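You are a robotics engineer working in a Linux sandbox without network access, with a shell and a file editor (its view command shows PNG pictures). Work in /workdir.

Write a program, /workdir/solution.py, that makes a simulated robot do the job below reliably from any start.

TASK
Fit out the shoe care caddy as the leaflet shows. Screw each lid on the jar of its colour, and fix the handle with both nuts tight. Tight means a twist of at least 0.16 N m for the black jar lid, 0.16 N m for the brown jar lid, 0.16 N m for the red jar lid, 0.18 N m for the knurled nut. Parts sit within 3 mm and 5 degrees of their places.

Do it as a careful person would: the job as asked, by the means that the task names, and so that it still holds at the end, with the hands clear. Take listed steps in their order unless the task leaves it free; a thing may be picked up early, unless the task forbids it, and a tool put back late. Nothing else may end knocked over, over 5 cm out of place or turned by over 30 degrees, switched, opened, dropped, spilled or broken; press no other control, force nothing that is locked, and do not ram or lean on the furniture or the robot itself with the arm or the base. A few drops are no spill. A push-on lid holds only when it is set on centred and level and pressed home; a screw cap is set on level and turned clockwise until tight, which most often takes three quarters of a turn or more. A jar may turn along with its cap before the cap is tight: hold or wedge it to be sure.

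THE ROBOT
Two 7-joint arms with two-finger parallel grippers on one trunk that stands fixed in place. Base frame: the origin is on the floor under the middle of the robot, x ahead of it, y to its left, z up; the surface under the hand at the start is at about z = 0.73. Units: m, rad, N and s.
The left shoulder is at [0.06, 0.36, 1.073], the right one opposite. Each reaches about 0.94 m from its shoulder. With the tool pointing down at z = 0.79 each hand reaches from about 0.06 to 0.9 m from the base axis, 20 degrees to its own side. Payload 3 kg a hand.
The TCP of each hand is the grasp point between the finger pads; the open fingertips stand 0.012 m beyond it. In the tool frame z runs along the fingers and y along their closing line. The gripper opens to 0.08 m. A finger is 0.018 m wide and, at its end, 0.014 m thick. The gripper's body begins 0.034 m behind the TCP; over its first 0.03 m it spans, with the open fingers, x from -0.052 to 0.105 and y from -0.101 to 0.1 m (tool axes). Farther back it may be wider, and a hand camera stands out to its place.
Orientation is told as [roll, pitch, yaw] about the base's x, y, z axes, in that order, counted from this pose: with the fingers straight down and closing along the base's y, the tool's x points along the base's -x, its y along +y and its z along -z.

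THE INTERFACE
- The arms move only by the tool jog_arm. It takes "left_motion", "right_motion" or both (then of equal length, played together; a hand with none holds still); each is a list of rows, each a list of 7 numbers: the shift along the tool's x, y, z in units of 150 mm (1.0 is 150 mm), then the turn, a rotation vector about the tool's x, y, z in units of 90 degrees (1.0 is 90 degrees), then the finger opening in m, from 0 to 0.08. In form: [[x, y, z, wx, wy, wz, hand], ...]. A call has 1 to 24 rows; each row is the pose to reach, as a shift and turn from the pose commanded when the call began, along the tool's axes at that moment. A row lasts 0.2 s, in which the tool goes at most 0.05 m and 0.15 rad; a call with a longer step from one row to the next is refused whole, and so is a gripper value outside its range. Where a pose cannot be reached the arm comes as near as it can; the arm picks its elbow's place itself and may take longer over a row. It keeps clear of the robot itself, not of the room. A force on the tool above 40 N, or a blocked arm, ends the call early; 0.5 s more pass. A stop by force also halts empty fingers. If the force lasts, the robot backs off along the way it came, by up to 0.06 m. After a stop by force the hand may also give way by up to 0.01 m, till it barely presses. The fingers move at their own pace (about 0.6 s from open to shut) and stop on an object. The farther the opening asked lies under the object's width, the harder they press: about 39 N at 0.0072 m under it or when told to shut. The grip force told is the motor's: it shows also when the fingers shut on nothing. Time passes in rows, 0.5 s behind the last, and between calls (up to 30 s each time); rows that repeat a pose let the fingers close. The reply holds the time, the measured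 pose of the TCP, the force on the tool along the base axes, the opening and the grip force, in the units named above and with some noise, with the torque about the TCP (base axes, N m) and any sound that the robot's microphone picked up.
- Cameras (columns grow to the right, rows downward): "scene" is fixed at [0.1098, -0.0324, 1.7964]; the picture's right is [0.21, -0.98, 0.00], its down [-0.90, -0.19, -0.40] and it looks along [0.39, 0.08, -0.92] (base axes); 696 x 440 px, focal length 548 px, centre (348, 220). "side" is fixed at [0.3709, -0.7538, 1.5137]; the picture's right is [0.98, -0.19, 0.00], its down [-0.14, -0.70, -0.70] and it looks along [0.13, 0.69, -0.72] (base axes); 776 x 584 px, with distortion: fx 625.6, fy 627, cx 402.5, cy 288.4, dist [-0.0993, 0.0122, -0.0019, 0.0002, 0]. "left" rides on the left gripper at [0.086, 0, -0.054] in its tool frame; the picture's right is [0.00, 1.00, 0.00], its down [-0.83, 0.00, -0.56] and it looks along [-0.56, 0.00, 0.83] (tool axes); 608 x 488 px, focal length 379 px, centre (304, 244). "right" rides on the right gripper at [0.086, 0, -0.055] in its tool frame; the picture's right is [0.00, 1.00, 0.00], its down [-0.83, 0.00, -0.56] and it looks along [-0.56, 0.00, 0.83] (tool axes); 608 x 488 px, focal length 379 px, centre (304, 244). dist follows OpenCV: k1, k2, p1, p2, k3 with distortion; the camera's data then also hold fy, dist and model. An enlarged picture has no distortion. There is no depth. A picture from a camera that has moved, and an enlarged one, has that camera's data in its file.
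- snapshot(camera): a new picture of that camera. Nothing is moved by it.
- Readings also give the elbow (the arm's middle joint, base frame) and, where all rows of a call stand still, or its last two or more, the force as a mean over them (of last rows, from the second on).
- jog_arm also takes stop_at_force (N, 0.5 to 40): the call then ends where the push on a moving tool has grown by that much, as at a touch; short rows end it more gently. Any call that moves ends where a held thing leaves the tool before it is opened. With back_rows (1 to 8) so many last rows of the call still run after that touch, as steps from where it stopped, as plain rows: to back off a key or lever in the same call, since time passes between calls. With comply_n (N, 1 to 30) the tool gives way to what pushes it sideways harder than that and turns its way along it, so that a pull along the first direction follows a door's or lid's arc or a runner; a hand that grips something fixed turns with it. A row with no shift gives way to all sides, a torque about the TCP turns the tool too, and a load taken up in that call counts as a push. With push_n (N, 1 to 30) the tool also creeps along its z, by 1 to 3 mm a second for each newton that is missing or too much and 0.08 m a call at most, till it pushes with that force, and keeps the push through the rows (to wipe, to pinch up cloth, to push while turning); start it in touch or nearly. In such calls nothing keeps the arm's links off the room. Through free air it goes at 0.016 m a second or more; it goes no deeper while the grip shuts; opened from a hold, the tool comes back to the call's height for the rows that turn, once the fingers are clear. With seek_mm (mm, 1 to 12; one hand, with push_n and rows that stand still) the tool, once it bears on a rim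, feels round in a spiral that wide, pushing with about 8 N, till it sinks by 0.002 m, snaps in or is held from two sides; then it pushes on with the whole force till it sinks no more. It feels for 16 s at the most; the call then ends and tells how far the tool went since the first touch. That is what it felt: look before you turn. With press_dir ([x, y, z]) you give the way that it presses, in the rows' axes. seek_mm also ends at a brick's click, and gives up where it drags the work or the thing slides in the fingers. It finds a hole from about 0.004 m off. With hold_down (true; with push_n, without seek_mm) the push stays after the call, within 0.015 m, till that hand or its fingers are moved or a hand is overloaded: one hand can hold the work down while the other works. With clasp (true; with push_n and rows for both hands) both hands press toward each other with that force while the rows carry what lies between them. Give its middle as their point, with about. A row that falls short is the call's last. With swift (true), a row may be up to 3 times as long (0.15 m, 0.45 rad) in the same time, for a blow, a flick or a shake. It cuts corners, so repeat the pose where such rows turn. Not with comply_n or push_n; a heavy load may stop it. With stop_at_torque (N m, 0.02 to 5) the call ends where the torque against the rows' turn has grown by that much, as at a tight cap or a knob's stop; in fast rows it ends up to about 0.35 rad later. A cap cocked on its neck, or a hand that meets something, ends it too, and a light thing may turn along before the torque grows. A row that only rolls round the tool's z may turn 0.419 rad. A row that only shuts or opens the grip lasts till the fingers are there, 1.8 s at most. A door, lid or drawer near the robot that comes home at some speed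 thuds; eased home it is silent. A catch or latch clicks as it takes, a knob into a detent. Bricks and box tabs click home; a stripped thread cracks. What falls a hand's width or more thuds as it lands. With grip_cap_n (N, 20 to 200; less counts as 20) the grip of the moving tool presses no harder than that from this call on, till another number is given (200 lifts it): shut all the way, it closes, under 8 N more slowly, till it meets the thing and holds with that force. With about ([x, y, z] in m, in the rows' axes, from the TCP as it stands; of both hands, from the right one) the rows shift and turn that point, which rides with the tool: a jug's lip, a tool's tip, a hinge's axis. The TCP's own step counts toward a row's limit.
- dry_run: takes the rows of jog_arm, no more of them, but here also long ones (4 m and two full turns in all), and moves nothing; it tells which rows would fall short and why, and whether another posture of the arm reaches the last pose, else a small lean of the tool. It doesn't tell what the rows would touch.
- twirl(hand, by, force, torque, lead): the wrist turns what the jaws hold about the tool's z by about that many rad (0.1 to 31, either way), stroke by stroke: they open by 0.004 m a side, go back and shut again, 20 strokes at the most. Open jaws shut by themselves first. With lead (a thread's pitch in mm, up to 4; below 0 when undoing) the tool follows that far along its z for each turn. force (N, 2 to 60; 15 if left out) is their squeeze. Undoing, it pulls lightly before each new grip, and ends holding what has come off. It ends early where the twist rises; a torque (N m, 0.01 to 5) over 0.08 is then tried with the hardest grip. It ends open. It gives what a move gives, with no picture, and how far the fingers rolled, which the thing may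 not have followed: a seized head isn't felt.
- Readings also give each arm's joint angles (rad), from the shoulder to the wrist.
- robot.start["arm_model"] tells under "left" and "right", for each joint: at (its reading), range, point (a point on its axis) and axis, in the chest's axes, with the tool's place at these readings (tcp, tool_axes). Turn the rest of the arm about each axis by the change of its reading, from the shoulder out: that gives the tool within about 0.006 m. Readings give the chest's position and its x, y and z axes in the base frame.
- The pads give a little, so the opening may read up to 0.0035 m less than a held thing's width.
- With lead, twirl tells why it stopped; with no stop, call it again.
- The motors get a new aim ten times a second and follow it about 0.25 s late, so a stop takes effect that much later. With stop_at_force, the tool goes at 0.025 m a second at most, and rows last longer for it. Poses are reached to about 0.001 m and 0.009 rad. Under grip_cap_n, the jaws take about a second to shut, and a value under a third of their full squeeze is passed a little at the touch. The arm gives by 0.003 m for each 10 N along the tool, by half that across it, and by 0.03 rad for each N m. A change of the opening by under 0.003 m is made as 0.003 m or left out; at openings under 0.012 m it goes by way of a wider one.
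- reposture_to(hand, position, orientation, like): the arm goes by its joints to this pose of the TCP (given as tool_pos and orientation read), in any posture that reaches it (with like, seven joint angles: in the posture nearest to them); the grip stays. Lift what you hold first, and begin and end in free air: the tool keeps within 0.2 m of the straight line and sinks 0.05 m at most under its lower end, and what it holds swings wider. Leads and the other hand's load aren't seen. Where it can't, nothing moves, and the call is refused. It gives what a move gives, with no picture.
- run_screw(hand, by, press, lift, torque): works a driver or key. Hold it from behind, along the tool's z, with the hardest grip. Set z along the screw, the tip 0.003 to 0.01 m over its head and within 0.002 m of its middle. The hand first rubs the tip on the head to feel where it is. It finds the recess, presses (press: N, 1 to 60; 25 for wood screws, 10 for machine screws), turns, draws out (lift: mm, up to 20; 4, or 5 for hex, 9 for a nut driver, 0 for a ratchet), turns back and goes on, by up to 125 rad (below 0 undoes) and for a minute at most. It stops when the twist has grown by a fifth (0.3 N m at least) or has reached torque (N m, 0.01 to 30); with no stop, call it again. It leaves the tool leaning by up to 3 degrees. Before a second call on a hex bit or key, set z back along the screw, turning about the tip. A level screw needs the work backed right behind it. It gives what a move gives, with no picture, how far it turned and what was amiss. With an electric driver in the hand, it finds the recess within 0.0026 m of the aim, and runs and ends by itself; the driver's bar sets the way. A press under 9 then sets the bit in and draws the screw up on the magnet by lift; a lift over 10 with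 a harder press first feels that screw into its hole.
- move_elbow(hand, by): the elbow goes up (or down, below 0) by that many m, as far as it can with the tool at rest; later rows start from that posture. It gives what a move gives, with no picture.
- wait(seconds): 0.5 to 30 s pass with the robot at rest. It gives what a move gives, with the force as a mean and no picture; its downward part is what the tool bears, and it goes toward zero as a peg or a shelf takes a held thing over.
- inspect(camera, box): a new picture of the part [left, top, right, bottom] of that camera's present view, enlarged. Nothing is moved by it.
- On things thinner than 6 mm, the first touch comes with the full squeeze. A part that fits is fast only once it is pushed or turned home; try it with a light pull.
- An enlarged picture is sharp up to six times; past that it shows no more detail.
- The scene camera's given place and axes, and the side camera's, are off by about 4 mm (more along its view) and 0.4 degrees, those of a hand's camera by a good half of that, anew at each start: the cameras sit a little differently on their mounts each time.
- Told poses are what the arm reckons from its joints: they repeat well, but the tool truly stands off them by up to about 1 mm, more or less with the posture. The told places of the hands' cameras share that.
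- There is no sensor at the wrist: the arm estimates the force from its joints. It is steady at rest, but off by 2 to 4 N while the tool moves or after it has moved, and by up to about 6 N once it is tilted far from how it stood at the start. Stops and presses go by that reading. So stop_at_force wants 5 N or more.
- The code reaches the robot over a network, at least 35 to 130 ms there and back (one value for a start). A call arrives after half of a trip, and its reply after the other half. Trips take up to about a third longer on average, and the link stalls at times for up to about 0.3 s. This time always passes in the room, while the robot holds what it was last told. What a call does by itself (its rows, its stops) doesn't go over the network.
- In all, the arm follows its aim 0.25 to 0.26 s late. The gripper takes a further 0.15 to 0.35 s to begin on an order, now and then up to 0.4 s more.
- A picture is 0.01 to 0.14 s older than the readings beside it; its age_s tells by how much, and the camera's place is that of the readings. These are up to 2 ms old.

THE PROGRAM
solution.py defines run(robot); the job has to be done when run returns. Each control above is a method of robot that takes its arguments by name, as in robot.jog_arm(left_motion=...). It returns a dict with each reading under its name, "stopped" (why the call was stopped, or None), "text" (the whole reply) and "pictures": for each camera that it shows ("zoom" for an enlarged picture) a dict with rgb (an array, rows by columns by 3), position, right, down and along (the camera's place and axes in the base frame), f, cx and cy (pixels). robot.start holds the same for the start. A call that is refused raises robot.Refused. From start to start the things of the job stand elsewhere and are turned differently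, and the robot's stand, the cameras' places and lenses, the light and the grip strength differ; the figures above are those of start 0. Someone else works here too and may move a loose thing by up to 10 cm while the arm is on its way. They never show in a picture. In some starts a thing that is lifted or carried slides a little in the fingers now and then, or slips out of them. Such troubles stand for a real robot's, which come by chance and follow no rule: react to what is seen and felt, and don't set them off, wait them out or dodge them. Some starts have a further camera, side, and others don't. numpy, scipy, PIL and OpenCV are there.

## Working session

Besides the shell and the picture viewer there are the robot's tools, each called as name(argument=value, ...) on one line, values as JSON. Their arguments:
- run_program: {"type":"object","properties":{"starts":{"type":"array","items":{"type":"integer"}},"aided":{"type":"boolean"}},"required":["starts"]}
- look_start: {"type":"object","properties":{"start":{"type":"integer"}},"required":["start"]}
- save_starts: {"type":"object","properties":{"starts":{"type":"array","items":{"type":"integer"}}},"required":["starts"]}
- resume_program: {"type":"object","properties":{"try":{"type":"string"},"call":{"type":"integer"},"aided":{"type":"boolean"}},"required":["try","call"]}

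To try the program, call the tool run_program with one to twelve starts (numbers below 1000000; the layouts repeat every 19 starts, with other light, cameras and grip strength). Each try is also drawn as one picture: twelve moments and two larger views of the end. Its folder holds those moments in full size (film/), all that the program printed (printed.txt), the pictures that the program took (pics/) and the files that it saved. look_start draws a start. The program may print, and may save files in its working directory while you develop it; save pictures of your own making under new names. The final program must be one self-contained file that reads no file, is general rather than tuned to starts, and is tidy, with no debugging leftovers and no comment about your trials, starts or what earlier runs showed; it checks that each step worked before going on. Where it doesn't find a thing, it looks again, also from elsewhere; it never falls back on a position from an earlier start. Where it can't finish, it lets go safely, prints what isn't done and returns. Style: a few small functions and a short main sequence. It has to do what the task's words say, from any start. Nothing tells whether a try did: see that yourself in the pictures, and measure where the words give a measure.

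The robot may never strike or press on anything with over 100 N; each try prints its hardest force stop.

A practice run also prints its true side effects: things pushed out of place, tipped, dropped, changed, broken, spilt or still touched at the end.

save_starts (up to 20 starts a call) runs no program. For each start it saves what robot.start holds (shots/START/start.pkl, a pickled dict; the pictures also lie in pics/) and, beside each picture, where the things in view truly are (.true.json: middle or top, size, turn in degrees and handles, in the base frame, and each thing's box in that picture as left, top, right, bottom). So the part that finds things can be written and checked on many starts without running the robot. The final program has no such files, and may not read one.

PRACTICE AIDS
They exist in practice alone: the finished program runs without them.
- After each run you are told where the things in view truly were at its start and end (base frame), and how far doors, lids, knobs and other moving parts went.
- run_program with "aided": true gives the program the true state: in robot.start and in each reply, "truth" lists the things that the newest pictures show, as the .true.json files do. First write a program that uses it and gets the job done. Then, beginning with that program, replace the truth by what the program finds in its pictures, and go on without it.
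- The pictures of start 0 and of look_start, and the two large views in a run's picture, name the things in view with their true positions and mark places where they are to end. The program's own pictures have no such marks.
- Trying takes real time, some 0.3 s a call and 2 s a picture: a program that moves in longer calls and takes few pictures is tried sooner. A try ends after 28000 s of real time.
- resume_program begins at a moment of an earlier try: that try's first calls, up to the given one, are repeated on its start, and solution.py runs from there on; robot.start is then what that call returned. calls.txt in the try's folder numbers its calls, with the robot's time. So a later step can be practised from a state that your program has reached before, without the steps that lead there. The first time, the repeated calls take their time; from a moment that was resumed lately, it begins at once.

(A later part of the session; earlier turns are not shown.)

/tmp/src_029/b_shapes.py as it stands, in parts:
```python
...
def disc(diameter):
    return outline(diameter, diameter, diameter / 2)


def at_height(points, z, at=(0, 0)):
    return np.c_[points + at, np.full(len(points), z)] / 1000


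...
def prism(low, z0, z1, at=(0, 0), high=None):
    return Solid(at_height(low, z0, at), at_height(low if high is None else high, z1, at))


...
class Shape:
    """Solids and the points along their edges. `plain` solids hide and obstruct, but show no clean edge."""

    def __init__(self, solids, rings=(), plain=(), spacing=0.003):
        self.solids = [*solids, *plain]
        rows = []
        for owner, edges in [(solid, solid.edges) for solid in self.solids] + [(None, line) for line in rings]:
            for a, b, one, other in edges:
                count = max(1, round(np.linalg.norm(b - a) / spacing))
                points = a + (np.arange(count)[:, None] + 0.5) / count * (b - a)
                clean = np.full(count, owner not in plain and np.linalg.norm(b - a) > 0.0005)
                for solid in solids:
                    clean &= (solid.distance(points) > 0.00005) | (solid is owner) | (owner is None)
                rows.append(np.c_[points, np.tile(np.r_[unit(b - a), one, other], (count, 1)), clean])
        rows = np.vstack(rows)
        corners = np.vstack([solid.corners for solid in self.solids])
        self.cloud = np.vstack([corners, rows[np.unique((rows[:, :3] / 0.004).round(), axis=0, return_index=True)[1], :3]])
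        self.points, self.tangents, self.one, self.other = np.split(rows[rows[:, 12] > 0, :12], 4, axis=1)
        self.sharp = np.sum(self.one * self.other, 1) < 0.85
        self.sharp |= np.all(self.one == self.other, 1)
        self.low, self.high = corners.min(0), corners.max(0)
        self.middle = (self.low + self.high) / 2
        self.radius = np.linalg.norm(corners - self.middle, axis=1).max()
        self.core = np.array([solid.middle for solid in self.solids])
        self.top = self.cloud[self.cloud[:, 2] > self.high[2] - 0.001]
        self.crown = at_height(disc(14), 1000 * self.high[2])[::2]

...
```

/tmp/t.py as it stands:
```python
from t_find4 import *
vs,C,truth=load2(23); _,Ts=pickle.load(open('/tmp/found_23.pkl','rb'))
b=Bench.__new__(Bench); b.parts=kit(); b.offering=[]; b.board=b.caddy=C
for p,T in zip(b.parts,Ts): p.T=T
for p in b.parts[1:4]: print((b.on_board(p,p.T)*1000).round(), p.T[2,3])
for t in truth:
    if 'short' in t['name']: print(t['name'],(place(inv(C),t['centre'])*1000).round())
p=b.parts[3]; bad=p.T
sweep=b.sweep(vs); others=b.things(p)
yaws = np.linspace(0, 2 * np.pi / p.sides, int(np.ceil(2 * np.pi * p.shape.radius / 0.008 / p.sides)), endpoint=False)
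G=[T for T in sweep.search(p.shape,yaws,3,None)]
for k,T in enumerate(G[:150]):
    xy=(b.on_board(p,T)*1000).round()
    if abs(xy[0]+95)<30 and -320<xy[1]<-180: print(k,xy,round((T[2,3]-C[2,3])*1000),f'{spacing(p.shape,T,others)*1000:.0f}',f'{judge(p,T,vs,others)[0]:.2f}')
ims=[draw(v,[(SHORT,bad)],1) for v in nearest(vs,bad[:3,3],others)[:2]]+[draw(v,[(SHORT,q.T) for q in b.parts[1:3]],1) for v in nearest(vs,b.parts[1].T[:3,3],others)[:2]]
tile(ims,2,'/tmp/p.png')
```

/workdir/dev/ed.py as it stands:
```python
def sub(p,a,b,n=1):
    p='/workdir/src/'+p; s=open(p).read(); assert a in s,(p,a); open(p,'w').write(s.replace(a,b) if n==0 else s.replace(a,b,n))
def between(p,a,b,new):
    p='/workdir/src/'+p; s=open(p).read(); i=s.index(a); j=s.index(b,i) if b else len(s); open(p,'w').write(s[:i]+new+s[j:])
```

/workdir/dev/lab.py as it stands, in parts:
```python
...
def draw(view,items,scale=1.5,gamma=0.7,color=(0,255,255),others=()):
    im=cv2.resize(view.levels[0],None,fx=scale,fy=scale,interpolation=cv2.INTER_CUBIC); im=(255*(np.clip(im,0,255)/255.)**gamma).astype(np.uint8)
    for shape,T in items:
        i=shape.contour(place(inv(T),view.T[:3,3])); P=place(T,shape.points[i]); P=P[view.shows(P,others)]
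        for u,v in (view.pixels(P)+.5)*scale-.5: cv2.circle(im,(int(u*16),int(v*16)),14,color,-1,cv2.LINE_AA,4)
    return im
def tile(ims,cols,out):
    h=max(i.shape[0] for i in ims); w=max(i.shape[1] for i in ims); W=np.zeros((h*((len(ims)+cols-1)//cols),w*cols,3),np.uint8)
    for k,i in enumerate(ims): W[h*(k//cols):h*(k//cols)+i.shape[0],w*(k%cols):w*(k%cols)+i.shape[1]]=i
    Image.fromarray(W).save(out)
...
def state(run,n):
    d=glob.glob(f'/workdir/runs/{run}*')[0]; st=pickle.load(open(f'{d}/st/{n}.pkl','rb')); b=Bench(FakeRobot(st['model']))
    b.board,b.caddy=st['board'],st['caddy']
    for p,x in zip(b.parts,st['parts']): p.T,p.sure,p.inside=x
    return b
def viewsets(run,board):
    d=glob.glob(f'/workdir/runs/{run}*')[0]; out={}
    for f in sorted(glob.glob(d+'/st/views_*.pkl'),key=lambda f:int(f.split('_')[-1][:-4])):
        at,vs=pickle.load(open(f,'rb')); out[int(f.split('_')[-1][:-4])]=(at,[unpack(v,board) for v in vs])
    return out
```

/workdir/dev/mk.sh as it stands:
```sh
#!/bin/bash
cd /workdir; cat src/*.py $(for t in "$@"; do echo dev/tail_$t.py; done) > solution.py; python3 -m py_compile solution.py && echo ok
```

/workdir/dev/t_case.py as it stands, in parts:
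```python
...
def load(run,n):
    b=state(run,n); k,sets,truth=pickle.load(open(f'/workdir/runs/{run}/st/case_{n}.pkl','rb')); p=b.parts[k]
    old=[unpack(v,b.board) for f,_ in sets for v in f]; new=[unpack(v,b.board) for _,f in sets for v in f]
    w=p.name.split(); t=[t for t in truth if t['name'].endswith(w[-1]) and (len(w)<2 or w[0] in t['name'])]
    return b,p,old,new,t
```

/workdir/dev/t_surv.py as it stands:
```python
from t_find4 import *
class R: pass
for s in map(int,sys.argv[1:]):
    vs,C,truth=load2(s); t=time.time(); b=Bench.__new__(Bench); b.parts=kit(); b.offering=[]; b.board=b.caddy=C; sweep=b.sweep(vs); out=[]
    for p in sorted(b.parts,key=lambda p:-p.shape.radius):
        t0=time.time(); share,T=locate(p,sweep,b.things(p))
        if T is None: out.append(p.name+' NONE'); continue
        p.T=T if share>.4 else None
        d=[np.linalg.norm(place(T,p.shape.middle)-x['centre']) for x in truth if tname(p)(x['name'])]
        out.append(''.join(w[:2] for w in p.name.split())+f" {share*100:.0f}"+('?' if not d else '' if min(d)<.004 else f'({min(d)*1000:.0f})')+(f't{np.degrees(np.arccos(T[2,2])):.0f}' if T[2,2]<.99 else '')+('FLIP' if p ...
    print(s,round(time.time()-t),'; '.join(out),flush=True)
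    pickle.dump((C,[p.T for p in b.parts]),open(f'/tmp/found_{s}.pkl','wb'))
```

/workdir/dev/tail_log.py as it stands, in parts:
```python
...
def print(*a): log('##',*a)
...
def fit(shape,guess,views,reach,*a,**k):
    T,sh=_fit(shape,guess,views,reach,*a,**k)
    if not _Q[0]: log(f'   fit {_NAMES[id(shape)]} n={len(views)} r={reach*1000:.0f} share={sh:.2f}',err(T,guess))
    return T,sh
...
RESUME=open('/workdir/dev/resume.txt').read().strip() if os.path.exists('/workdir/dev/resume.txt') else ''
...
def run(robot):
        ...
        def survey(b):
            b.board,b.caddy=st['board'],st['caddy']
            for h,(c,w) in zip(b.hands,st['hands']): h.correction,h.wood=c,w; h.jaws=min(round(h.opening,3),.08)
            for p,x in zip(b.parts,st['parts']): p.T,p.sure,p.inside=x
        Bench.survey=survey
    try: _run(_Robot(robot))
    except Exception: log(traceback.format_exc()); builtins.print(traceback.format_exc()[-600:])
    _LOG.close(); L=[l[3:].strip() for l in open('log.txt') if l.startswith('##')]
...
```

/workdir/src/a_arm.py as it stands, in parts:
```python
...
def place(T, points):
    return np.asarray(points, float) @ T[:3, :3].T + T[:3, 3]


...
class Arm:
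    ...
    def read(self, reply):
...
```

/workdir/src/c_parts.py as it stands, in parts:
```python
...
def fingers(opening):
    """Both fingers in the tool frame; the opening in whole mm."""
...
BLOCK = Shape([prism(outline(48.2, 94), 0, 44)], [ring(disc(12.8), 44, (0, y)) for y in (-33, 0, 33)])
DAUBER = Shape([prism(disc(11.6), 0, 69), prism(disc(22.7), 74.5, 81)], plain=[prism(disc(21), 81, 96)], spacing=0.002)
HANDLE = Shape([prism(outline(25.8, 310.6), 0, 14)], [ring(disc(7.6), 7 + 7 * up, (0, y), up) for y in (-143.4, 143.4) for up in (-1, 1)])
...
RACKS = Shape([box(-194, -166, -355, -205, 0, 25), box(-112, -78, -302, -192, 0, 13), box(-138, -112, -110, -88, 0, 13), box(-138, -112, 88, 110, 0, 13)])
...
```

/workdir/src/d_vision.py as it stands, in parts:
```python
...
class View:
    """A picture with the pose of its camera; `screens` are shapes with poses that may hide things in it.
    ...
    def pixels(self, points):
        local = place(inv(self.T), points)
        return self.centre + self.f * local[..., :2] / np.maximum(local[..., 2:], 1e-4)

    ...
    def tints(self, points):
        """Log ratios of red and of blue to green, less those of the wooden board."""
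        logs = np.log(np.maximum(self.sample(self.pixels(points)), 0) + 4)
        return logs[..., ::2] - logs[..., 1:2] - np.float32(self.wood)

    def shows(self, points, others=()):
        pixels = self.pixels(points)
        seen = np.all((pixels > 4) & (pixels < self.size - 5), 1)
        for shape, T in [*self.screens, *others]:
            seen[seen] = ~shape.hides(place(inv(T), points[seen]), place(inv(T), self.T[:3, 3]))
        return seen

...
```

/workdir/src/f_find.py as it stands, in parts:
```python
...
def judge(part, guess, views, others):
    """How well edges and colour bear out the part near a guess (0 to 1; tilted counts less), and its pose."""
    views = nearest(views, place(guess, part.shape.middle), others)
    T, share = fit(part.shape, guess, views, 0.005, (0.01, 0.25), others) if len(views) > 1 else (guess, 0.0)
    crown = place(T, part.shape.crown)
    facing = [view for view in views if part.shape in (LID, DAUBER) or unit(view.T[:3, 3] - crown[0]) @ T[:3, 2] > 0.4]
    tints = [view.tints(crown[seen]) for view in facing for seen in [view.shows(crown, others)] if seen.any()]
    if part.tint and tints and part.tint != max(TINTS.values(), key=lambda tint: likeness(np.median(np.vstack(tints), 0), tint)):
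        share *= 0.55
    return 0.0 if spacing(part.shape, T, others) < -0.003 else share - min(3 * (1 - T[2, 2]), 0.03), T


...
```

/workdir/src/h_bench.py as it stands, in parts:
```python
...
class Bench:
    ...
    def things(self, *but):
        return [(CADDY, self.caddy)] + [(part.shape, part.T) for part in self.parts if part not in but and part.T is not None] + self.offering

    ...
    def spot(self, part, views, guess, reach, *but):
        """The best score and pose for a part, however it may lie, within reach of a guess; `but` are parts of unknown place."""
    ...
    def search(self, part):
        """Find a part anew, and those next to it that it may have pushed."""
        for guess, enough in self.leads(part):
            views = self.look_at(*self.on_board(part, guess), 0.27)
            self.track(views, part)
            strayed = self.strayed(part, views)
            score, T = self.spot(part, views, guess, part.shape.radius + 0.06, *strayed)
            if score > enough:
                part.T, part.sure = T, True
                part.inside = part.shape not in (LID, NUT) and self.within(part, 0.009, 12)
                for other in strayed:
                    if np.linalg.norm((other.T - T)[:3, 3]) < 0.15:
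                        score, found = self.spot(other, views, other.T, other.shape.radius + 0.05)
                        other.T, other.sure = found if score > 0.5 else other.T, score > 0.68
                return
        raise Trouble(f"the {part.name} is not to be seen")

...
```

View /tmp/p.png

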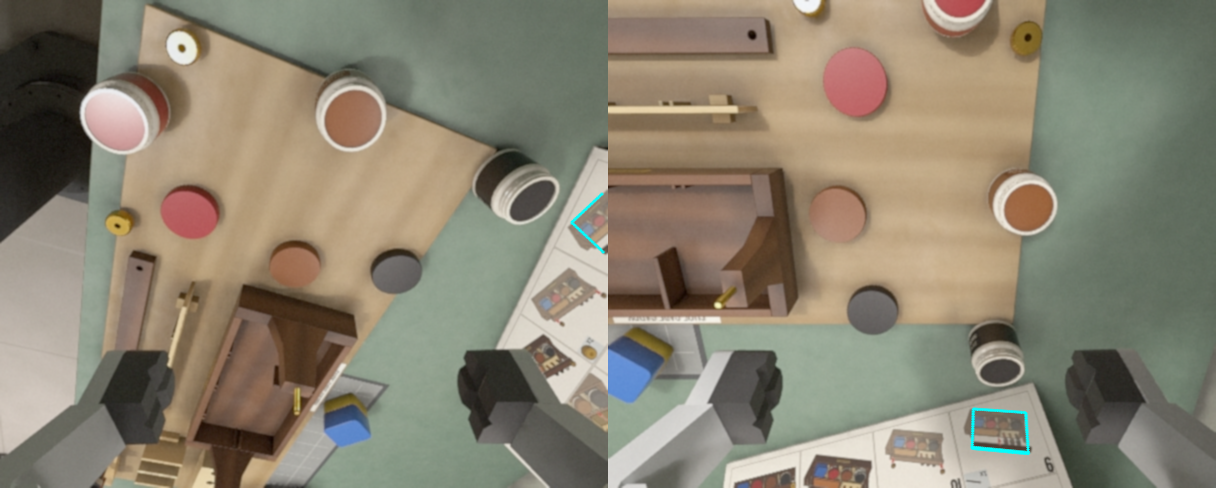

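```bash
cd /workdir/dev; export PYTHONPATH=.:$PYTHONPATH OMP_NUM_THREADS=1; cat > /tmp/e1.py <<'EOF'
from ed import *
sub('f_find.py','''    crown = place(T, part.shape.crown)
''','''    share, crown = share * min(0.6 + 0.1 * len(views), 1), place(T, part.shape.crown)
''')
sub('f_find.py','(0 to 1; tilted counts less)','(0 to 1; less if tilted or in few views)')
EOF
python3 /tmp/e1.py; (timeout 560 python3 t_surv.py 20 23 26 29  > /tmp/a1.txt 2>&1 & timeout 560 python3 t_surv.py 30 31 32 37 > /tmp/a2.txt 2>&1; wait); cat /tmp/a1.txt /tmp/a2.txt; cd ..; grep -h "##" runs/023_start30/log.txt | head -30; echo; grep -h "##" runs/025_start40/log.txt | head -30; echo;  grep -h "##" runs/028_start43/log.txt | head -30
```

```text
20 89 ha 76[12s]; lodi 67[35s]; br 79; dabl 81; blda 73[16s]; brda 74; reda 74; sp 58t17[11s]; shdi 69; shdi 74; shdi 78; blja 68t18; brja 79; reja 78; blli 82; brli 84; reli 87?; nu 76?; nu 49?t30[7s]
23 132 ha 74[11s]; lodi 65[33s]; br 70[14s]; dabl 72; blda 67[24s]; brda 65[9s]; reda 69; sp 55[9s]; shdi 70; shdi 75; shdi 64[23s]; blja 75t14; brja 80; reja 80; blli 83; brli 81; reli 82?; nu 74?; nu 69?
26 61 ha 79[10s]; lodi 76[15s]; br 88; dabl 83; blda 69[16s]; brda 69; reda 76; sp 71; shdi 74; shdi 77; shdi 78; blja 80; brja 81; reja 83; blli 69t14; brli 81; reli 71?t21[7s]; nu 77?; nu 66?
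29 59 ha 83[11s]; lodi 78[15s]; br 90; dabl 86; blda 78[17s]; brda 79; reda 75; sp 66t15[7s]; shdi 78; shdi 75; shdi 79; blja 75t16; brja 79; reja 82; blli 82; brli 83; reli 85?; nu 75?; nu 74?
30 67 ha 85[13s]; lodi 84[27s]; br 87; dabl 85; blda 74[15s]; brda 78; reda 74; sp 66t11[5s]; shdi 77; shdi 76; shdi 80; blja 77; brja 80; reja 83; blli 82t14; brli 87; reli 85?; nu 76?; nu 76?
31 61 ha 94[11s]; lodi 87[15s]; br 88; dabl 88; blda 82[16s]; brda 83; reda 78; sp 66t13[5s]; shdi 80; shdi 80; shdi 83; blja 82t18; brja 84; reja 86; blli 87; brli 89; reli 90?; nu 83?; nu 45?[6s]
32 67 ha 86[10s]; lodi 76[18s]; br 89; dabl 84; blda 77[18s]; brda 78; reda 77; sp 62[7s]; shdi 75; shdi 79; shdi 85; blja 78t16; brja 80; reja 85; blli 80; brli 81; reli 82?; nu 70?; nu 68?[4s]
37 90 ha 76[13s]; lodi 72[15s]; br 87; dabl 75; blda 67[21s]; brda 70; reda 78; sp 53t12[10s]; shdi 69; shdi 74; shdi 79; blja 77; brja 80; reja 77; blli 67t20[13s]; brli 75; reli 72?; nu 72?; nu 49?t29[8s]
## long divider: 0.3 mm and 0.2 degrees off its place
## short divider: 7.7 mm and 0.3 degrees off its place
## the short divider did not get there: stopped in row 7 (right hand): the held thing left the tool; the commanded pose is now the measured one
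## no hand can take the short divider as it lies
## no hand can take the short divider as it lies
## no hand can take the short divider as it lies
## no hand can take the short divider as it lies
## no hand can take the short divider as it lies
## Stopping: the short divider could not be fitted. Not done: short divider, short divider, black jar, brown jar, red jar, black lid, brown lid, red lid, sponge, brush, dauber block, black dauber, brown dauber, red dauber, handle, nut, nut.

## long divider: 1.0 mm and 0.2 degrees off its place
## the short divider did not get there: stopped in row 10 (right hand): the held thing left the tool; the commanded pose is now the measured one
## the fingers did not close on the short divider
## the short divider sits badly in the fingers
## the fingers did not close on the short divider
## the short divider is not where it should be
## no hand can take the short divider as it lies
## Stopping: the short divider could not be fitted. Not done: short divider, short divider, short divider, black jar, brown jar, red jar, black lid, brown lid, red lid, sponge, brush, dauber block, black dauber, brown dauber, red dauber, handle, nut, nut.

## long divider: 0.6 mm and 0.2 degrees off its place
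## short divider: 1.3 mm and 0.1 degrees off its place
## short divider: 1.7 mm and 0.5 degrees off its place
## short divider: 1.5 mm and 0.2 degrees off its place
## black jar: 0.7 mm and 0.0 degrees off its place
## the brown jar did not get there: None
## brown jar: 0.9 mm and 0.0 degrees off its place
## the red jar did not get there: stopped in row 5 (left hand): the held thing left the tool; the commanded pose is now the measured one
## red jar: 0.4 mm and 0.0 degrees off its place
## the black lid does not run down
## nudge [3.3 1.4 0.1] [ 0.  0. -0.]
## nudge [2.4 0.5 0.2] [ 0. -0.  0.]
## nudge [2.6 0.4 0.2] [ 0. -0.  0.]
## black lid: 2.5 mm and 0.0 degrees off its place
## brown lid: 0.9 mm and 0.0 degrees off its place
## nudge [ 1.4  1.8 -0.3] [-0.  0.  0.]
## nudge [ 1.2  1.6 -0. ] [ 0.  0. -0.]
## nudge [ 1.3  1.9 -0.2] [-0.  0.  0.]
## red lid: 2.0 mm and 0.0 degrees off its place
## sponge: 1.9 mm and 0.6 degrees off its place
## brush: 0.4 mm and 0.2 degrees off its place
## dauber block: 0.9 mm and 0.3 degrees off its place
## black dauber: 0.5 mm and 0.0 degrees off its place
## the brown dauber is not where it should be
## brown dauber: 1.0 mm and 0.0 degrees off its place
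## red dauber: 1.0 mm and 0.0 degrees off its place
## handle: 1.0 mm and 0.1 degrees off its place
## nut: 0.7 mm and 0.0 degrees off its place
## nut: 0.6 mm and 0.0 degrees off its place
```

```bash
cd /workdir; dev/mk.sh log; cp -r src /tmp/src_032
```

```text
ok
```

run_program(starts=[30,40], aided=true)

```text
start 30: the program ran to its end; ended at 1860 s after 907 calls; force stops 0; side effects: none; picture: runs/032_start30/film.png
truly, at the start (base frame, m): long divider middle [0.391, -0.059, 0.763], turned -90.0 degrees; short divider middle [0.423, -0.264, 0.763], turned -90.0 degrees; short divider middle [0.423, -0.306, 0.763], turned -90.0 degrees; short divider middle [0.423, -0.348, 0.763], turned -90.0 degrees; black cream jar middle [0.578, 0.286, 0.766], turned -90.0 degrees; black cream dauber middle [0.338, -0.284, 0.789], turned -90.0 degrees; brown cream jar middle [0.481, 0.298, 0.766], turned 3.0 degrees; brown cream dauber middle [0.338, -0.339, 0.789], turned -90.0 degrees; red cream jar middle [0.389, 0.318, 0.766], turned 37.0 degrees; red cream dauber middle [0.338, -0.394, 0.789], turned -90.0 degrees; dauber block middle [0.435, -0.428, 0.763], turned 2.0 degrees; shine sponge middle [0.653, -0.24, 0.759], turned 88.0 degrees; horsehair brush middle [0.613, -0.413, 0.763], turned 20.0 degrees; caddy handle middle [0.318, -0.09, 0.748], turned -99.0 degrees; black jar lid middle [0.642, 0.074, 0.743], turned 18.0 degrees; brown jar lid middle [0.488, 0.186, 0.748], turned -90.0 degrees
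truly, at the end (base frame, m): long divider middle [0.52, -0.058, 0.771], turned -89.0 degrees; short divider middle [0.487, 0.011, 0.771], turned -90.0 degrees; short divider middle [0.488, -0.058, 0.771], turned -90.0 degrees; short divider middle [0.489, -0.127, 0.771], turned -89.0 degrees; black cream jar middle [0.485, 0.046, 0.774], turned 66.0 degrees; black cream dauber middle [0.552, 0.062, 0.809], turned -41.0 degrees; brown cream jar middle [0.487, -0.023, 0.774], turned 141.0 degrees; brown cream dauber middle [0.552, 0.029, 0.809], turned -53.0 degrees; red cream jar middle [0.488, -0.091, 0.774], turned 96.0 degrees; red cream dauber middle [0.553, -0.005, 0.809], turned -55.0 degrees; dauber block middle [0.552, 0.028, 0.771], turned 90.0 degrees; shine sponge middle [0.489, -0.162, 0.773], turned 91.0 degrees; horsehair brush middle [0.553, -0.11, 0.771], turned 90.0 degrees; caddy handle middle [0.518, -0.058, 0.866], turned -89.0 degrees; black jar lid middle [0.485, 0.046, 0.795], turned -48.0 degrees; brown jar lid middle [0.487, -0.023, 0.795], turned -84.0 degrees
1641s; the long divider did not get there: stopped in row 4 (left hand): the held thing left the  | long divider: 0.3/0.3 | short divider: 1.5/0.1 | short divider: 1.0/0.2 | short divider: 1.3/0.3 | the black jar did not get there: stopped in row 4 (left hand): the held thing left the too | black jar: 0.9/0.6 | brown jar: 0.8/0.0 | red jar: 0.2/0.0 | black lid: 0.5/0.0 | brown lid: 0.6/0.0 | red lid: 1.5/0.0 | nudge [-0.1  2.5  0. ] [ 0.1  0.1 -0.1] | sponge: 1.3/0.1 | brush: 0.7/0.4 | dauber block: 0.4/0.2 | the black dauber did not get there: stopped in row 4 (left hand): the held thing left the  | black dauber: 1.1/0.0 | brown dauber: 1.6/0.1 | red dauber: 0.9/0.0 | handle: 0.7/0.1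 | nut: 0.8/0.0 | nut: 0.7/0.0

start 40: the program ran to its end; ended at 2448 s after 1239 calls; force stops 0; side effects: none; picture: runs/032_start40/film.png
truly, at the start (base frame, m): long divider middle [0.391, 0.041, 0.763], turned -90.0 degrees; short divider middle [0.423, -0.164, 0.763], turned -90.0 degrees; short divider middle [0.423, -0.206, 0.763], turned -90.0 degrees; short divider middle [0.423, -0.248, 0.763], turned -90.0 degrees; black cream jar middle [0.649, 0.39, 0.76], turned -2.0 degrees; black cream dauber middle [0.338, -0.184, 0.789], turned -90.0 degrees; brown cream jar middle [0.476, 0.407, 0.766], turned -166.0 degrees; brown cream dauber middle [0.338, -0.239, 0.789], turned -90.0 degrees; red cream jar middle [0.379, 0.365, 0.766], turned -4.0 degrees; red cream dauber middle [0.338, -0.294, 0.789], turned -90.0 degrees; dauber block middle [0.592, -0.16, 0.763], turned -170.0 degrees; shine sponge middle [0.677, -0.058, 0.754], turned 63.0 degrees; horsehair brush middle [0.573, -0.299, 0.763], turned 127.0 degrees; caddy handle middle [0.335, 0.041, 0.748], turned -90.0 degrees; black jar lid middle [0.626, 0.274, 0.747], turned -95.0 degrees; brown jar lid middle [0.515, 0.263, 0.748], turned -172.0 degrees
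truly, at the end (base frame, m): long divider middle [0.522, 0.042, 0.771], turned -90.0 degrees; short divider middle [0.49, 0.11, 0.771], turned -90.0 degrees; short divider middle [0.49, 0.041, 0.771], turned -90.0 degrees; short divider middle [0.49, -0.028, 0.771], turned -90.0 degrees; black cream jar middle [0.49, 0.145, 0.774], turned 82.0 degrees; black cream dauber middle [0.555, 0.158, 0.809], turned -43.0 degrees; brown cream jar middle [0.489, 0.076, 0.774], turned -79.0 degrees; brown cream dauber middle [0.556, 0.125, 0.809], turned -59.0 degrees; red cream jar middle [0.489, 0.007, 0.774], turned 58.0 degrees; red cream dauber middle [0.543, -0.226, 0.751], turned -71.0 degrees; dauber block middle [0.556, 0.124, 0.771], turned -88.0 degrees; shine sponge middle [0.492, -0.06, 0.773], turned 88.0 degrees; horsehair brush middle [0.555, -0.016, 0.771], turned 88.0 degrees; caddy handle middle [0.335, 0.041, 0.748], turned -90.0 degrees; black jar lid middle [0.49, 0.145, 0.795], turned 172.0 degrees; brown jar lid middle [0.489, 0.076, 0.795], turned 149.0 degrees
2093s; long divider: 0.4/0.1 | short divider: 1.5/0.3 | short divider: 0.5/0.6 | short divider: 1.7/0.2 | black jar: 0.9/0.0 | brown jar: 0.6/0.0 | red jar: 0.5/0.0 | black lid: 0.7/0.0 | brown lid: 0.4/0.0 | red lid: 0.6/0.0 | nudge [0.9 3.5 0.2] [ 0.  -0.   0.1] | sponge: 0.8/0.1 | brush: 1.0/0.3 | dauber block: 0.6/0.2 | black dauber: 2.3/0.0 | the brown dauber is not where it should be | brown dauber: 2.3/0.0 | the red dauber did not get there: stopped in row 13 (left hand): the held thing left the t | the red dauber is not to be seen | the red dauber is not to be seen | Stopping: the red dauber could not be fitted. Not done: red dauber, handle, nut, nut.
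```

```bash
cd /workdir; cat dev/lg.sh; awk '/STATE.*red dauber/{f=1} f' runs/032_start40/log.txt | grep -v "look \|   fit" | cut -c1-210 | grep -v "jog_a\|repos" | head -60; awk '/STATE.*red dauber/{f=1} f' runs/032_start40/log.txt | head -32 | cut -c1-220; ls runs/032_start40/st
```

```text
#!/bin/bash
# lg.sh RUN 'state pattern' nlines
awk "/$2/{p=1} p" /workdir/runs/$1*/log.txt | grep -v "look \(right\|left\)" | sed -e 's/jog_a //; s/stopped in row/row/; s/(\(right\|left\) hand)//; s/; the commanded.*//; s/  */ /g' -e "s/{'stop_at_force': \([0-9]*\)}/sf\1/; s/the force on the tool changed.*/TOUCH/" | cut -c1-${4:-170} | head -${3:-60}
STATE 797 red dauber
== red dauber left insert cost=2.1 hold=0.00 w=0.022 take [ -178.  -334.    83.     2.   -13. -2022.] put [   37.    52.   103.     1.     3. -1310.] 4s
   arch z [58. 58. 58. 58. 58. 58. 65.]
## the red dauber did not get there: stopped in row 13 (left hand): the held thing left the tool; the commanded pose is now the measured one
  locate red dauber 0.21 [  79. -153.   35.] [-0.01 -0.02  1.  ] 4s
  spot red dauber guess [   2. -261.] reach 0.11 but [] -> 0.38 [  27. -266.    9.] [-0.48  0.87  0.08] 13s
  locate red dauber 0.23 [238.  80.  37.] [-0.01 -0.09  1.  ] 21s
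  spot red dauber guess [   2. -261.] reach 1.00 but [] -> 0.80 [  27. -266.    9.] [-0.64 -0.76  0.09] 33s
  locate red dauber 0.19 [  57. -256.   41.] [0.04 0.01 1.  ] 4s
  spot red dauber guess [  27. -266.] reach 0.11 but [] -> 0.38 [  27. -266.    9.] [-0.62 -0.78  0.08] 13s
  locate red dauber 0.20 [253. 206.  52.] [-0.02 -0.02  1.  ] 20s
  spot red dauber guess [   2. -261.] reach 1.00 but ['nut'] -> 0.00 [   2. -261.  106.] [ 0. -0.  1.] 31s
  locate red dauber 0.15 [274. 225.  48.] [ 0.09 -0.    1.  ] 11s
  spot red dauber guess [   2. -261.] reach 1.00 but ['nut'] -> 0.00 [   2. -261.  106.] [ 0. -0.  1.] 17s
  locate red dauber 0.15 [ 85. 131.  34.] [-0.03  0.04  1.  ] 11s
  spot red dauber guess [   2. -261.] reach 1.00 but [] -> 0.28 [-129. -212.    9.] [-0.66  0.75  0.02] 17s
  locate red dauber 0.19 [-187. -201.   41.] [0.06 0.02 1.  ] 10s
  spot red dauber guess [   2. -261.] reach 1.00 but [] -> 0.72 [  27. -266.    9.] [-0.53  0.84  0.08] 18s
  locate red dauber 0.21 [ -58. -170.   52.] [ 0.01 -0.06  1.  ] 4s
  spot red dauber guess [  27. -266.] reach 0.11 but [] -> 0.38 [  27. -266.    9.] [ 0.38 -0.92  0.09] 13s
  locate red dauber 0.19 [252. 206.  52.] [ 0.02 -0.02  1.  ] 10s
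  spot red dauber guess [   2. -261.] reach 1.00 but [] -> 0.22 [212. 392.  -1.] [ 0.   -1.    0.05] 17s
  locate red dauber 0.20 [247. 271.  36.] [0.05 0.02 1.  ] 10s
  spot red dauber guess [   2. -261.] reach 1.00 but [] -> 0.22 [194.  85.   9.] [ 0.6  -0.78 -0.18] 17s
  locate red dauber 0.22 [101. -55.  32.] [ 0.08 -0.02  1.  ] 11s
  spot red dauber guess [   2. -261.] reach 1.00 but [] -> 0.39 [  27. -266.    9.] [ 0.88 -0.46  0.08] 19s
## the red dauber is not to be seen
  locate red dauber 0.22 [ -71. -157.   38.] [0.01 0.01 1.  ] 3s
  spot red dauber guess [   2. -261.] reach 0.11 but [] -> 0.38 [  27. -266.    9.] [ 0.02 -1.    0.08] 11s
  locate red dauber 0.18 [240. 111.  36.] [-0.   -0.01  1.  ] 17s
  spot red dauber guess [   2. -261.] reach 1.00 but [] -> 0.81 [  27. -266.    9.] [-0.42  0.9   0.09] 27s
  locate red dauber 0.19 [ -69. -302.   44.] [-0.03 -0.02  1.  ] 3s
  spot red dauber guess [  27. -266.] reach 0.11 but [] -> 0.38 [  27. -266.    9.] [ 0.51 -0.86  0.09] 13s
  locate red dauber 0.22 [238. 373.  45.] [-0.02 -0.1   0.99] 21s
  spot red dauber guess [   2. -261.] reach 1.00 but ['nut'] -> 0.00 [   2. -261.  106.] [ 0. -0.  1.] 33s
  locate red dauber 0.18 [270. 226.  50.] [ 0.03 -0.    1.  ] 11s
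  spot red dauber guess [   2. -261.] reach 1.00 but ['nut'] -> 0.00 [   2. -261.  106.] [ 0. -0.  1.] 17s
  locate red dauber 0.15 [-179. -273.   47.] [0.02 0.25 0.97] 11s
  spot red dauber guess [   2. -261.] reach 1.00 but [] -> 0.27 [-190. -220.   26.] [ 0.77 -0.64 -0.01] 19s
  locate red dauber 0.18 [-187. -201.   42.] [0.07 0.02 1.  ] 11s
  spot red dauber guess [   2. -261.] reach 1.00 but [] -> 0.74 [  27. -266.   10.] [0.7  0.71 0.08] 20s
  locate red dauber 0.21 [ -70. -302.   48.] [ 0.04 -0.07  1.  ] 4s
  spot red dauber guess [  27. -266.] reach 0.11 but [] -> 0.38 [  27. -266.    9.] [-0.8   0.6   0.09] 13s
  locate red dauber 0.19 [253. 205.  53.] [-0.03  0.01  1.  ] 12s
  spot red dauber guess [   2. -261.] reach 1.00 but [] -> 0.25 [232. 396.  38.] [ 0.82 -0.49 -0.31] 19s
  locate red dauber 0.19 [241.  71.  49.] [-0.03  0.05  1.  ] 11s
  spot red dauber guess [   2. -261.] reach 1.00 but [] -> 0.26 [211.  95.  53.] [-0.62  0.77 -0.11] 19s
  locate red dauber 0.20 [  88. -285.   53.] [0.01 0.06 1.  ] 11s
  spot red dauber guess [   2. -261.] reach 1.00 but [] -> 0.39 [  27. -266.    9.] [0.73 0.68 0.08] 20s
## the red dauber is not to be seen
## Stopping: the red dauber could not be fitted. Not done: red dauber, handle, nut, nut.
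STATE 797 red dauber
== red dauber left insert cost=2.1 hold=0.00 w=0.022 take [ -178.  -334.    83.     2.   -13. -2022.] put [   37.    52.   103.     1.     3. -1310.] 4s
 #798 jog_a l t=1438 [559.  116.6 969.7] [ 0.    0.02 -1.3 ] F [-1  0  0] op=35.7  
 #799 repos l t=1440 [ 336.8 -293.2  970.4] [ 0.01 -0.   -2.02] F [-1 -1 -1] op=35.7  
 #800 jog_a l t=1441 [ 339.8 -291.7  944.8] [ 0.01 -0.01 -2.02] F [1 1 2] op=35.7  
 #801 look left
 #802 jog_a l t=1442 [ 338.9 -293.4  883.7] [ 0.01  0.   -2.02] F [-1  0  2] op=35.7  
 #803 look left
   fit DAUBER n=2 r=6 share=0.76 [-2.3 -0.7  0.   0.5  0.5  0.1]
   fit DAUBER n=2 r=6 share=0.79 [ -2.7  -0.5  -0.2   4.5   5.8 -27.2]
 #804 jog_a l t=1446 [ 337.  -294.2  824.9] [ 0.   -0.   -2.02] F [-1 -1  1] op=35.7 {'stop_at_force': 8} 
 #805 jog_a l t=1447 [ 337.  -294.1  824.9] [-0.   -0.   -2.02] F [0 0 0] op=22.2  
 #806 look left
   fit DAUBER n=1 r=2 share=0.65 [-0.4 -0.3 -0.3  0.3  0.3  0. ]
   fit DAUBER n=1 r=6 share=0.69 [  0.7  -0.   -3.   -2.7 -22.9   0. ]
   arch z [58. 58. 58. 58. 58. 58. 65.]
 #807 jog_a l t=1451 [ 519.9 -219.   883.5] [-0.   -0.   -1.87] F [-1  1  0] op=0.0  stopped in row 13 (left hand): the held thing left the tool; the commanded pose is now the measured one
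## the red dauber did not get there: stopped in row 13 (left hand): the held thing left the tool; the commanded pose is now the measured one
 #808 jog_a r t=1452 [ 329.2 -660.5 1120. ] [-0.    0.01  0.  ] F [1 0 1] op=80.0  
 #809 jog_a l t=1454 [ 519.9 -219.   883.5] [-0.    0.   -1.86] F [-1  0  0] op=0.0  
 #810 jog_a l t=1455 [ 519.9 -219.   883.5] [-0.    0.   -1.86] F [-1  0  0] op=7.9  
 #811 jog_a l t=1456 [ 519.8 -218.5  943.1] [-0.    0.   -1.86] F [-2 -1  1] op=7.9  
 #812 jog_a l t=1458 [ 520.  -219.3  969.3] [-0.    0.   -1.86] F [-2 -2  1] op=80.0  
 #813 repos l t=1460 [ 419.2  340.3 1250. ] [-0. -0.  0.] F [1 1 0] op=80.0  
 #814 jog_a l t=1462 [ 419.4  339.9 1250. ] [0.01 0.   0.  ] F [1 0 1] op=80.0  
 #815 repos r t=1466 [ 501.8 -186.7  970.4] [-0.   0.  -1.1] F [1 1 1] op=80.0  
 #816 jog_a r t=1467 [ 501.7 -185.5  950.7] [ 0.   0.  -1.1] F [0 0 1] op=80.0  
 #817 look right
 #818 repos r t=1470 [ 574.3 -220.8  970.2] [-0.   0.5  0. ] F [0 1 1] op=80.0  
 #819 jog_a r t=1471 [ 573.6 -219.8  950.4] [0.01 0.5  0.  ] F [1 1 2] op=80.0  
 #820 look right
 #821 repos r t=1473 [ 480.7 -221.   970.5] [ 0.  0. -0.] F [0 0 1] op=80.0  
1005.pkl
1023.pkl
1040.pkl
1071.pkl
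1086.pkl
112.pkl
1120.pkl
1135.pkl
1150.pkl
1168.pkl
1183.pkl
1201.pkl
1216.pkl
1234.pkl
136.pkl
160.pkl
184.pkl
211.pkl
235.pkl
259.pkl
366.pkl
37.pkl
449.pkl
508.pkl
526.pkl
567.pkl
591.pkl
615.pkl
642.pkl
685.pkl
70.pkl
716.pkl
731.pkl
797.pkl
829.pkl
85.pkl
860.pkl
875.pkl
909.pkl
924.pkl
939.pkl
957.pkl
972.pkl
990.pkl
views_1005.pkl
views_1023.pkl
views_1040.pkl
views_1071.pkl
views_1086.pkl
views_1120.pkl
views_1135.pkl
views_1150.pkl
views_1168.pkl
views_1183.pkl
views_1201.pkl
views_1216.pkl
views_1234.pkl
views_22.pkl
views_37.pkl
views_526.pkl
views_55.pkl
views_685.pkl
views_70.pkl
views_716.pkl
views_731.pkl
views_829.pkl
views_85.pkl
views_860.pkl
views_875.pkl
views_909.pkl
views_924.pkl
views_939.pkl
views_957.pkl
views_972.pkl
views_990.pkl
```

View /workdir/runs/032_start40/film.png

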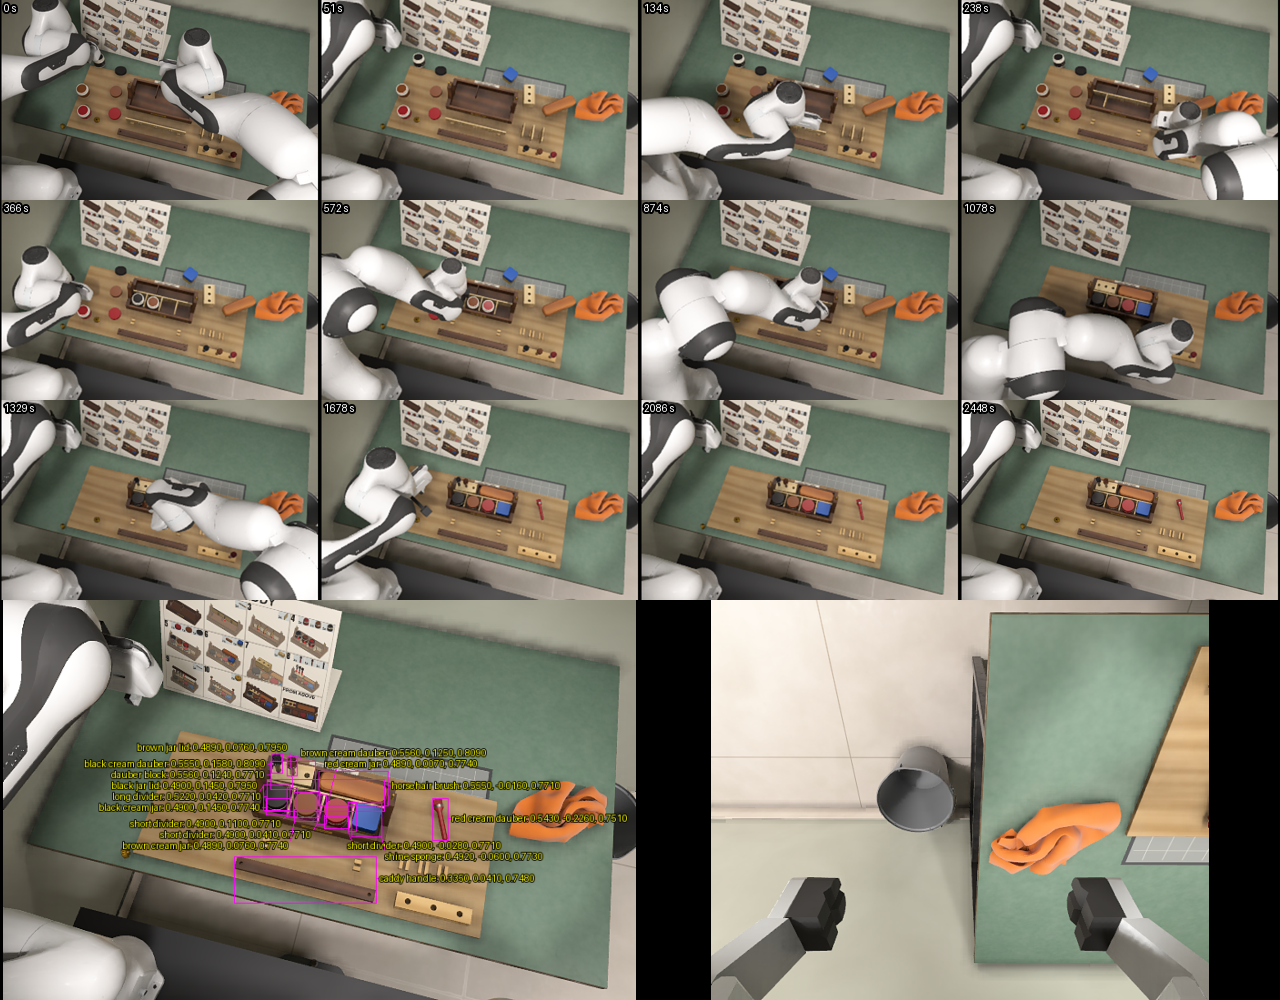

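```bash
cd /workdir/dev; export PYTHONPATH=.:$PYTHONPATH OMP_NUM_THREADS=1; cat > /tmp/t.py <<'EOF'
from lab import *
b=state('032_start40',829); at,vs=viewsets('032_start40',b.board)[829]; p=b.parts[15]; print(p.name)
s,T=b.spot(p,vs,p.T,.11); print(s,T)
others=b.things(p); print(fit(p.shape,T,vs,.005,(.01,.25),others)[1])
ims=[]
for v in vs:
    c=place(T,p.shape.crown); seen=v.shows(c,others); print(seen.astype(int),v.tints(c).round(1).tolist()[:6])
    im=draw(v,[(DAUBER,T)],3); u=(v.pixels(place(T,p.shape.middle))*3).astype(int); im0=draw(v,[],3)
    for q in (v.pixels(c)*3).astype(int): cv2.circle(im,tuple(q.tolist()),2,(255,255,0),-1)
    ims+=[im[max(u[1]-200,0):u[1]+200,max(u[0]-200,0):u[0]+200]]
tile(ims,3,'/tmp/p.png')
EOF
python3 /tmp/t.py
```

```text
red dauber
0.3824410253550331 [[-0.3682  0.0327  0.9292  0.4994]
 [ 0.8806 -0.3084  0.3598 -0.2433]
 [ 0.2983  0.9507  0.0847  0.7471]
 [ 0.      0.      0.      1.    ]]
0.7482225446468345
[1 1 1 1 1 1 1 1] [[0.30000001192092896, 0.10000000149011612], [0.30000001192092896, 0.10000000149011612], [0.4000000059604645, 0.10000000149011612], [0.6000000238418579, 0.10000000149011612], [0.8999999761581421, 0.30000001192092896], [0.8999999761581421, 0.4000000059604645]]
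[1 1 1 1 1 1 1 1] [[0.30000001192092896, 0.10000000149011612], [0.4000000059604645, 0.20000000298023224], [0.30000001192092896, 0.10000000149011612], [0.4000000059604645, 0.10000000149011612], [0.6000000238418579, 0.20000000298023224], [0.800000011920929, 0.30000001192092896]]
[1 1 1 1 1 1 1 1] [[0.4000000059604645, 0.10000000149011612], [0.6000000238418579, 0.10000000149011612], [0.6000000238418579, 0.20000000298023224], [0.800000011920929, 0.30000001192092896], [0.800000011920929, 0.30000001192092896], [0.800000011920929, 0.30000001192092896]]
[1 1 1 1 1 1 1 1] [[0.699999988079071, 0.10000000149011612], [0.4000000059604645, 0.0], [0.30000001192092896, 0.10000000149011612], [0.30000001192092896, 0.10000000149011612], [0.699999988079071, 0.30000001192092896], [0.8999999761581421, 0.4000000059604645]]
[1 1 1 1 1 1 1 1] [[0.20000000298023224, 0.10000000149011612], [0.10000000149011612, 0.10000000149011612], [0.20000000298023224, 0.10000000149011612], [0.10000000149011612, 0.10000000149011612], [0.10000000149011612, 0.10000000149011612], [0.20000000298023224, 0.10000000149011612]]
```

View /tmp/p.png

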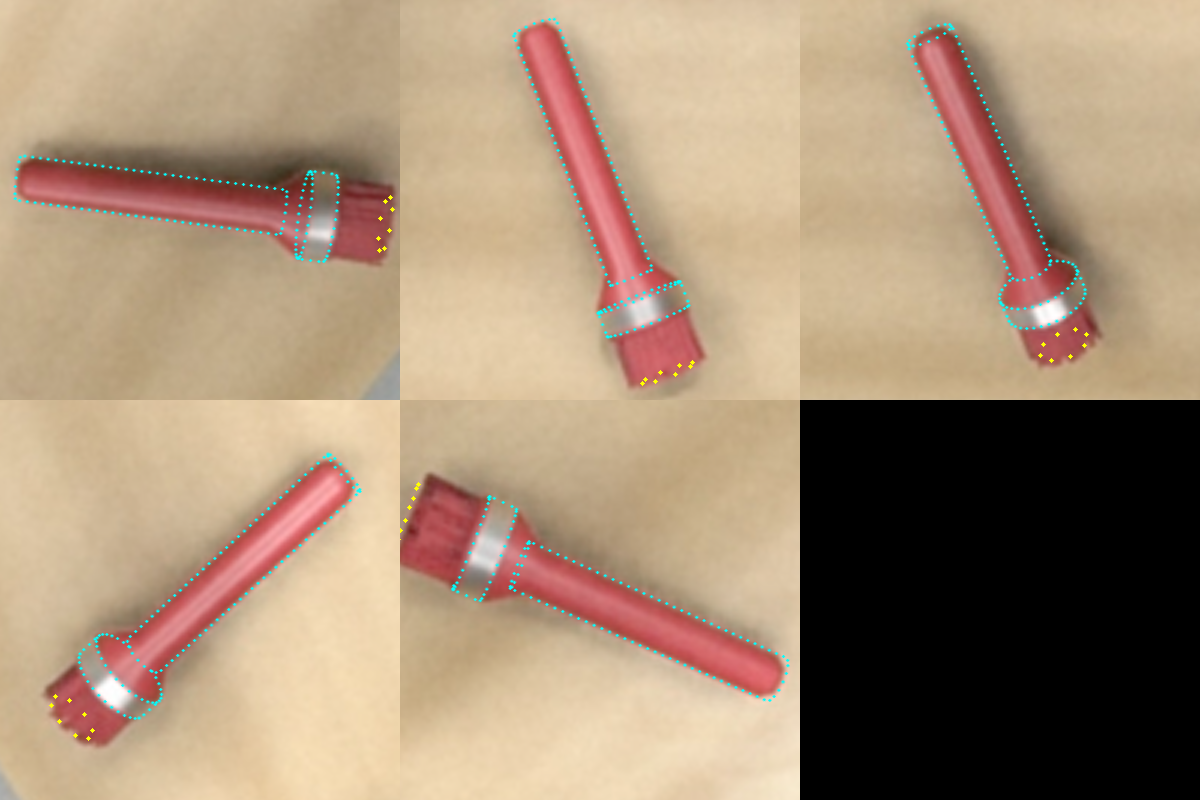

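```bash
cd /workdir/dev; export PYTHONPATH=.:$PYTHONPATH OMP_NUM_THREADS=1; cat > /tmp/e1.py <<'EOF'
from ed import *
sub('b_shapes.py','''show no clean edge."""

    def __init__(self, solids, rings=(), plain=(), spacing=0.003):''','''show no clean edge.

    Its colour is taken at the `crown`: the middle of its top, or so many mm `under` that."""

    def __init__(self, solids, rings=(), plain=(), spacing=0.003, under=0):''')
sub('b_shapes.py','self.crown = at_height(disc(14), 1000 * self.high[2])[::2]','self.crown = at_height(disc(14 - under), 1000 * self.high[2] - under)[::2]')
sub('c_parts.py','plain=[prism(disc(21), 81, 96)], spacing=0.002)','plain=[prism(disc(21), 81, 96)], spacing=0.002, under=6)') if 'plain=[prism(disc(21), 81, 96)]' in open('/workdir/src/c_parts.py').read() else sub('b_shapes.py','plain=[prism(disc(21), 81, 96)], spacing=0.002)','plain=[prism(disc(21), 81, 96)], spacing=0.002, under=6)')
sub('h_bench.py','''        """Find a part anew, and those next to it that it may have pushed."""
''','''        """Find a part anew, and those next to it that it may have pushed. A place that turns up again needs less proof."""
        earlier = []
''')
sub('h_bench.py','''            if score > enough:
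''','''            earlier.append(place(T, part.shape.middle))
            if score + 0.08 * sum(np.linalg.norm(point - earlier[-1]) < 0.005 for point in earlier[:-1]) > enough:
''')
p='/workdir/dev/tail_log.py'; s=open(p).read()
s=s.replace('''            for p,x in zip(b.parts,st['parts']): p.T,p.sure,p.inside=x
''','''            for p,x in zip(b.parts,st['parts']): p.T,p.sure,p.inside=x
            import glob; fs=sorted(glob.glob(f'/workdir/runs/{os.path.dirname(RESUME)}/views_*.pkl'),key=lambda f:int(f.split('_')[-1][:-4]))[:4]
            for k,f in enumerate(fs): b.hands[k//2].surveyed+=[_unpack(d,b.board) for d in pickle.load(open(f,'rb'))[1]]
''')
s+='''def _unpack(d,board):
    v=View.__new__(View); v.told,v.T,v.f,v.centre,v.wood=d['told'],d['T'],d['f'],d['centre'],d['wood']
    im=cv2.imdecode(d['jpg'],1).astype(np.float32); v.levels=[im]; v.size=np.array(im.shape[1::-1]); v.former=None
    v.screens=[(fingers(abs(d['op'])),d['fing']),(RACKS,board)]; return v
'''
open(p,'w').write(s)
EOF
python3 /tmp/e1.py; grep -n "under" ../src/b_shapes.py ../src/c_parts.py | cut -c1-150; python3 /tmp/t.py | head -1; cd ..; grep -n "^82[89]\|^830" runs/032_start40/calls.txt | cut -c1-100; echo 032_start40/st/829.pkl > dev/resume.txt; dev/mk.sh log
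```

```text
../src/b_shapes.py:33:        self.edges = [edge for level, under, over in zip(levels, faces, faces[1:]) for edge in zip(level, level[after], under, o
../src/b_shapes.py:72:    Its colour is taken at the `crown`: the middle of its top, or so many mm `under` that."""
../src/b_shapes.py:74:    def __init__(self, solids, rings=(), plain=(), spacing=0.003, under=0):
../src/b_shapes.py:96:        self.crown = at_height(disc(14 - under), 1000 * self.high[2] - under)[::2]
../src/c_parts.py:4:    """Origin under its middle, x to the back, y to the left."""
../src/c_parts.py:43:DAUBER = Shape([prism(disc(11.6), 0, 69), prism(disc(22.7), 74.5, 81)], plain=[prism(disc(21), 81, 96)], spacing=0.002, under=6)
red dauber
828:828 1480.7 s jog_arm
829:829 1480.8 s snapshot
830:830 1494.6 s jog_arm
ok
```

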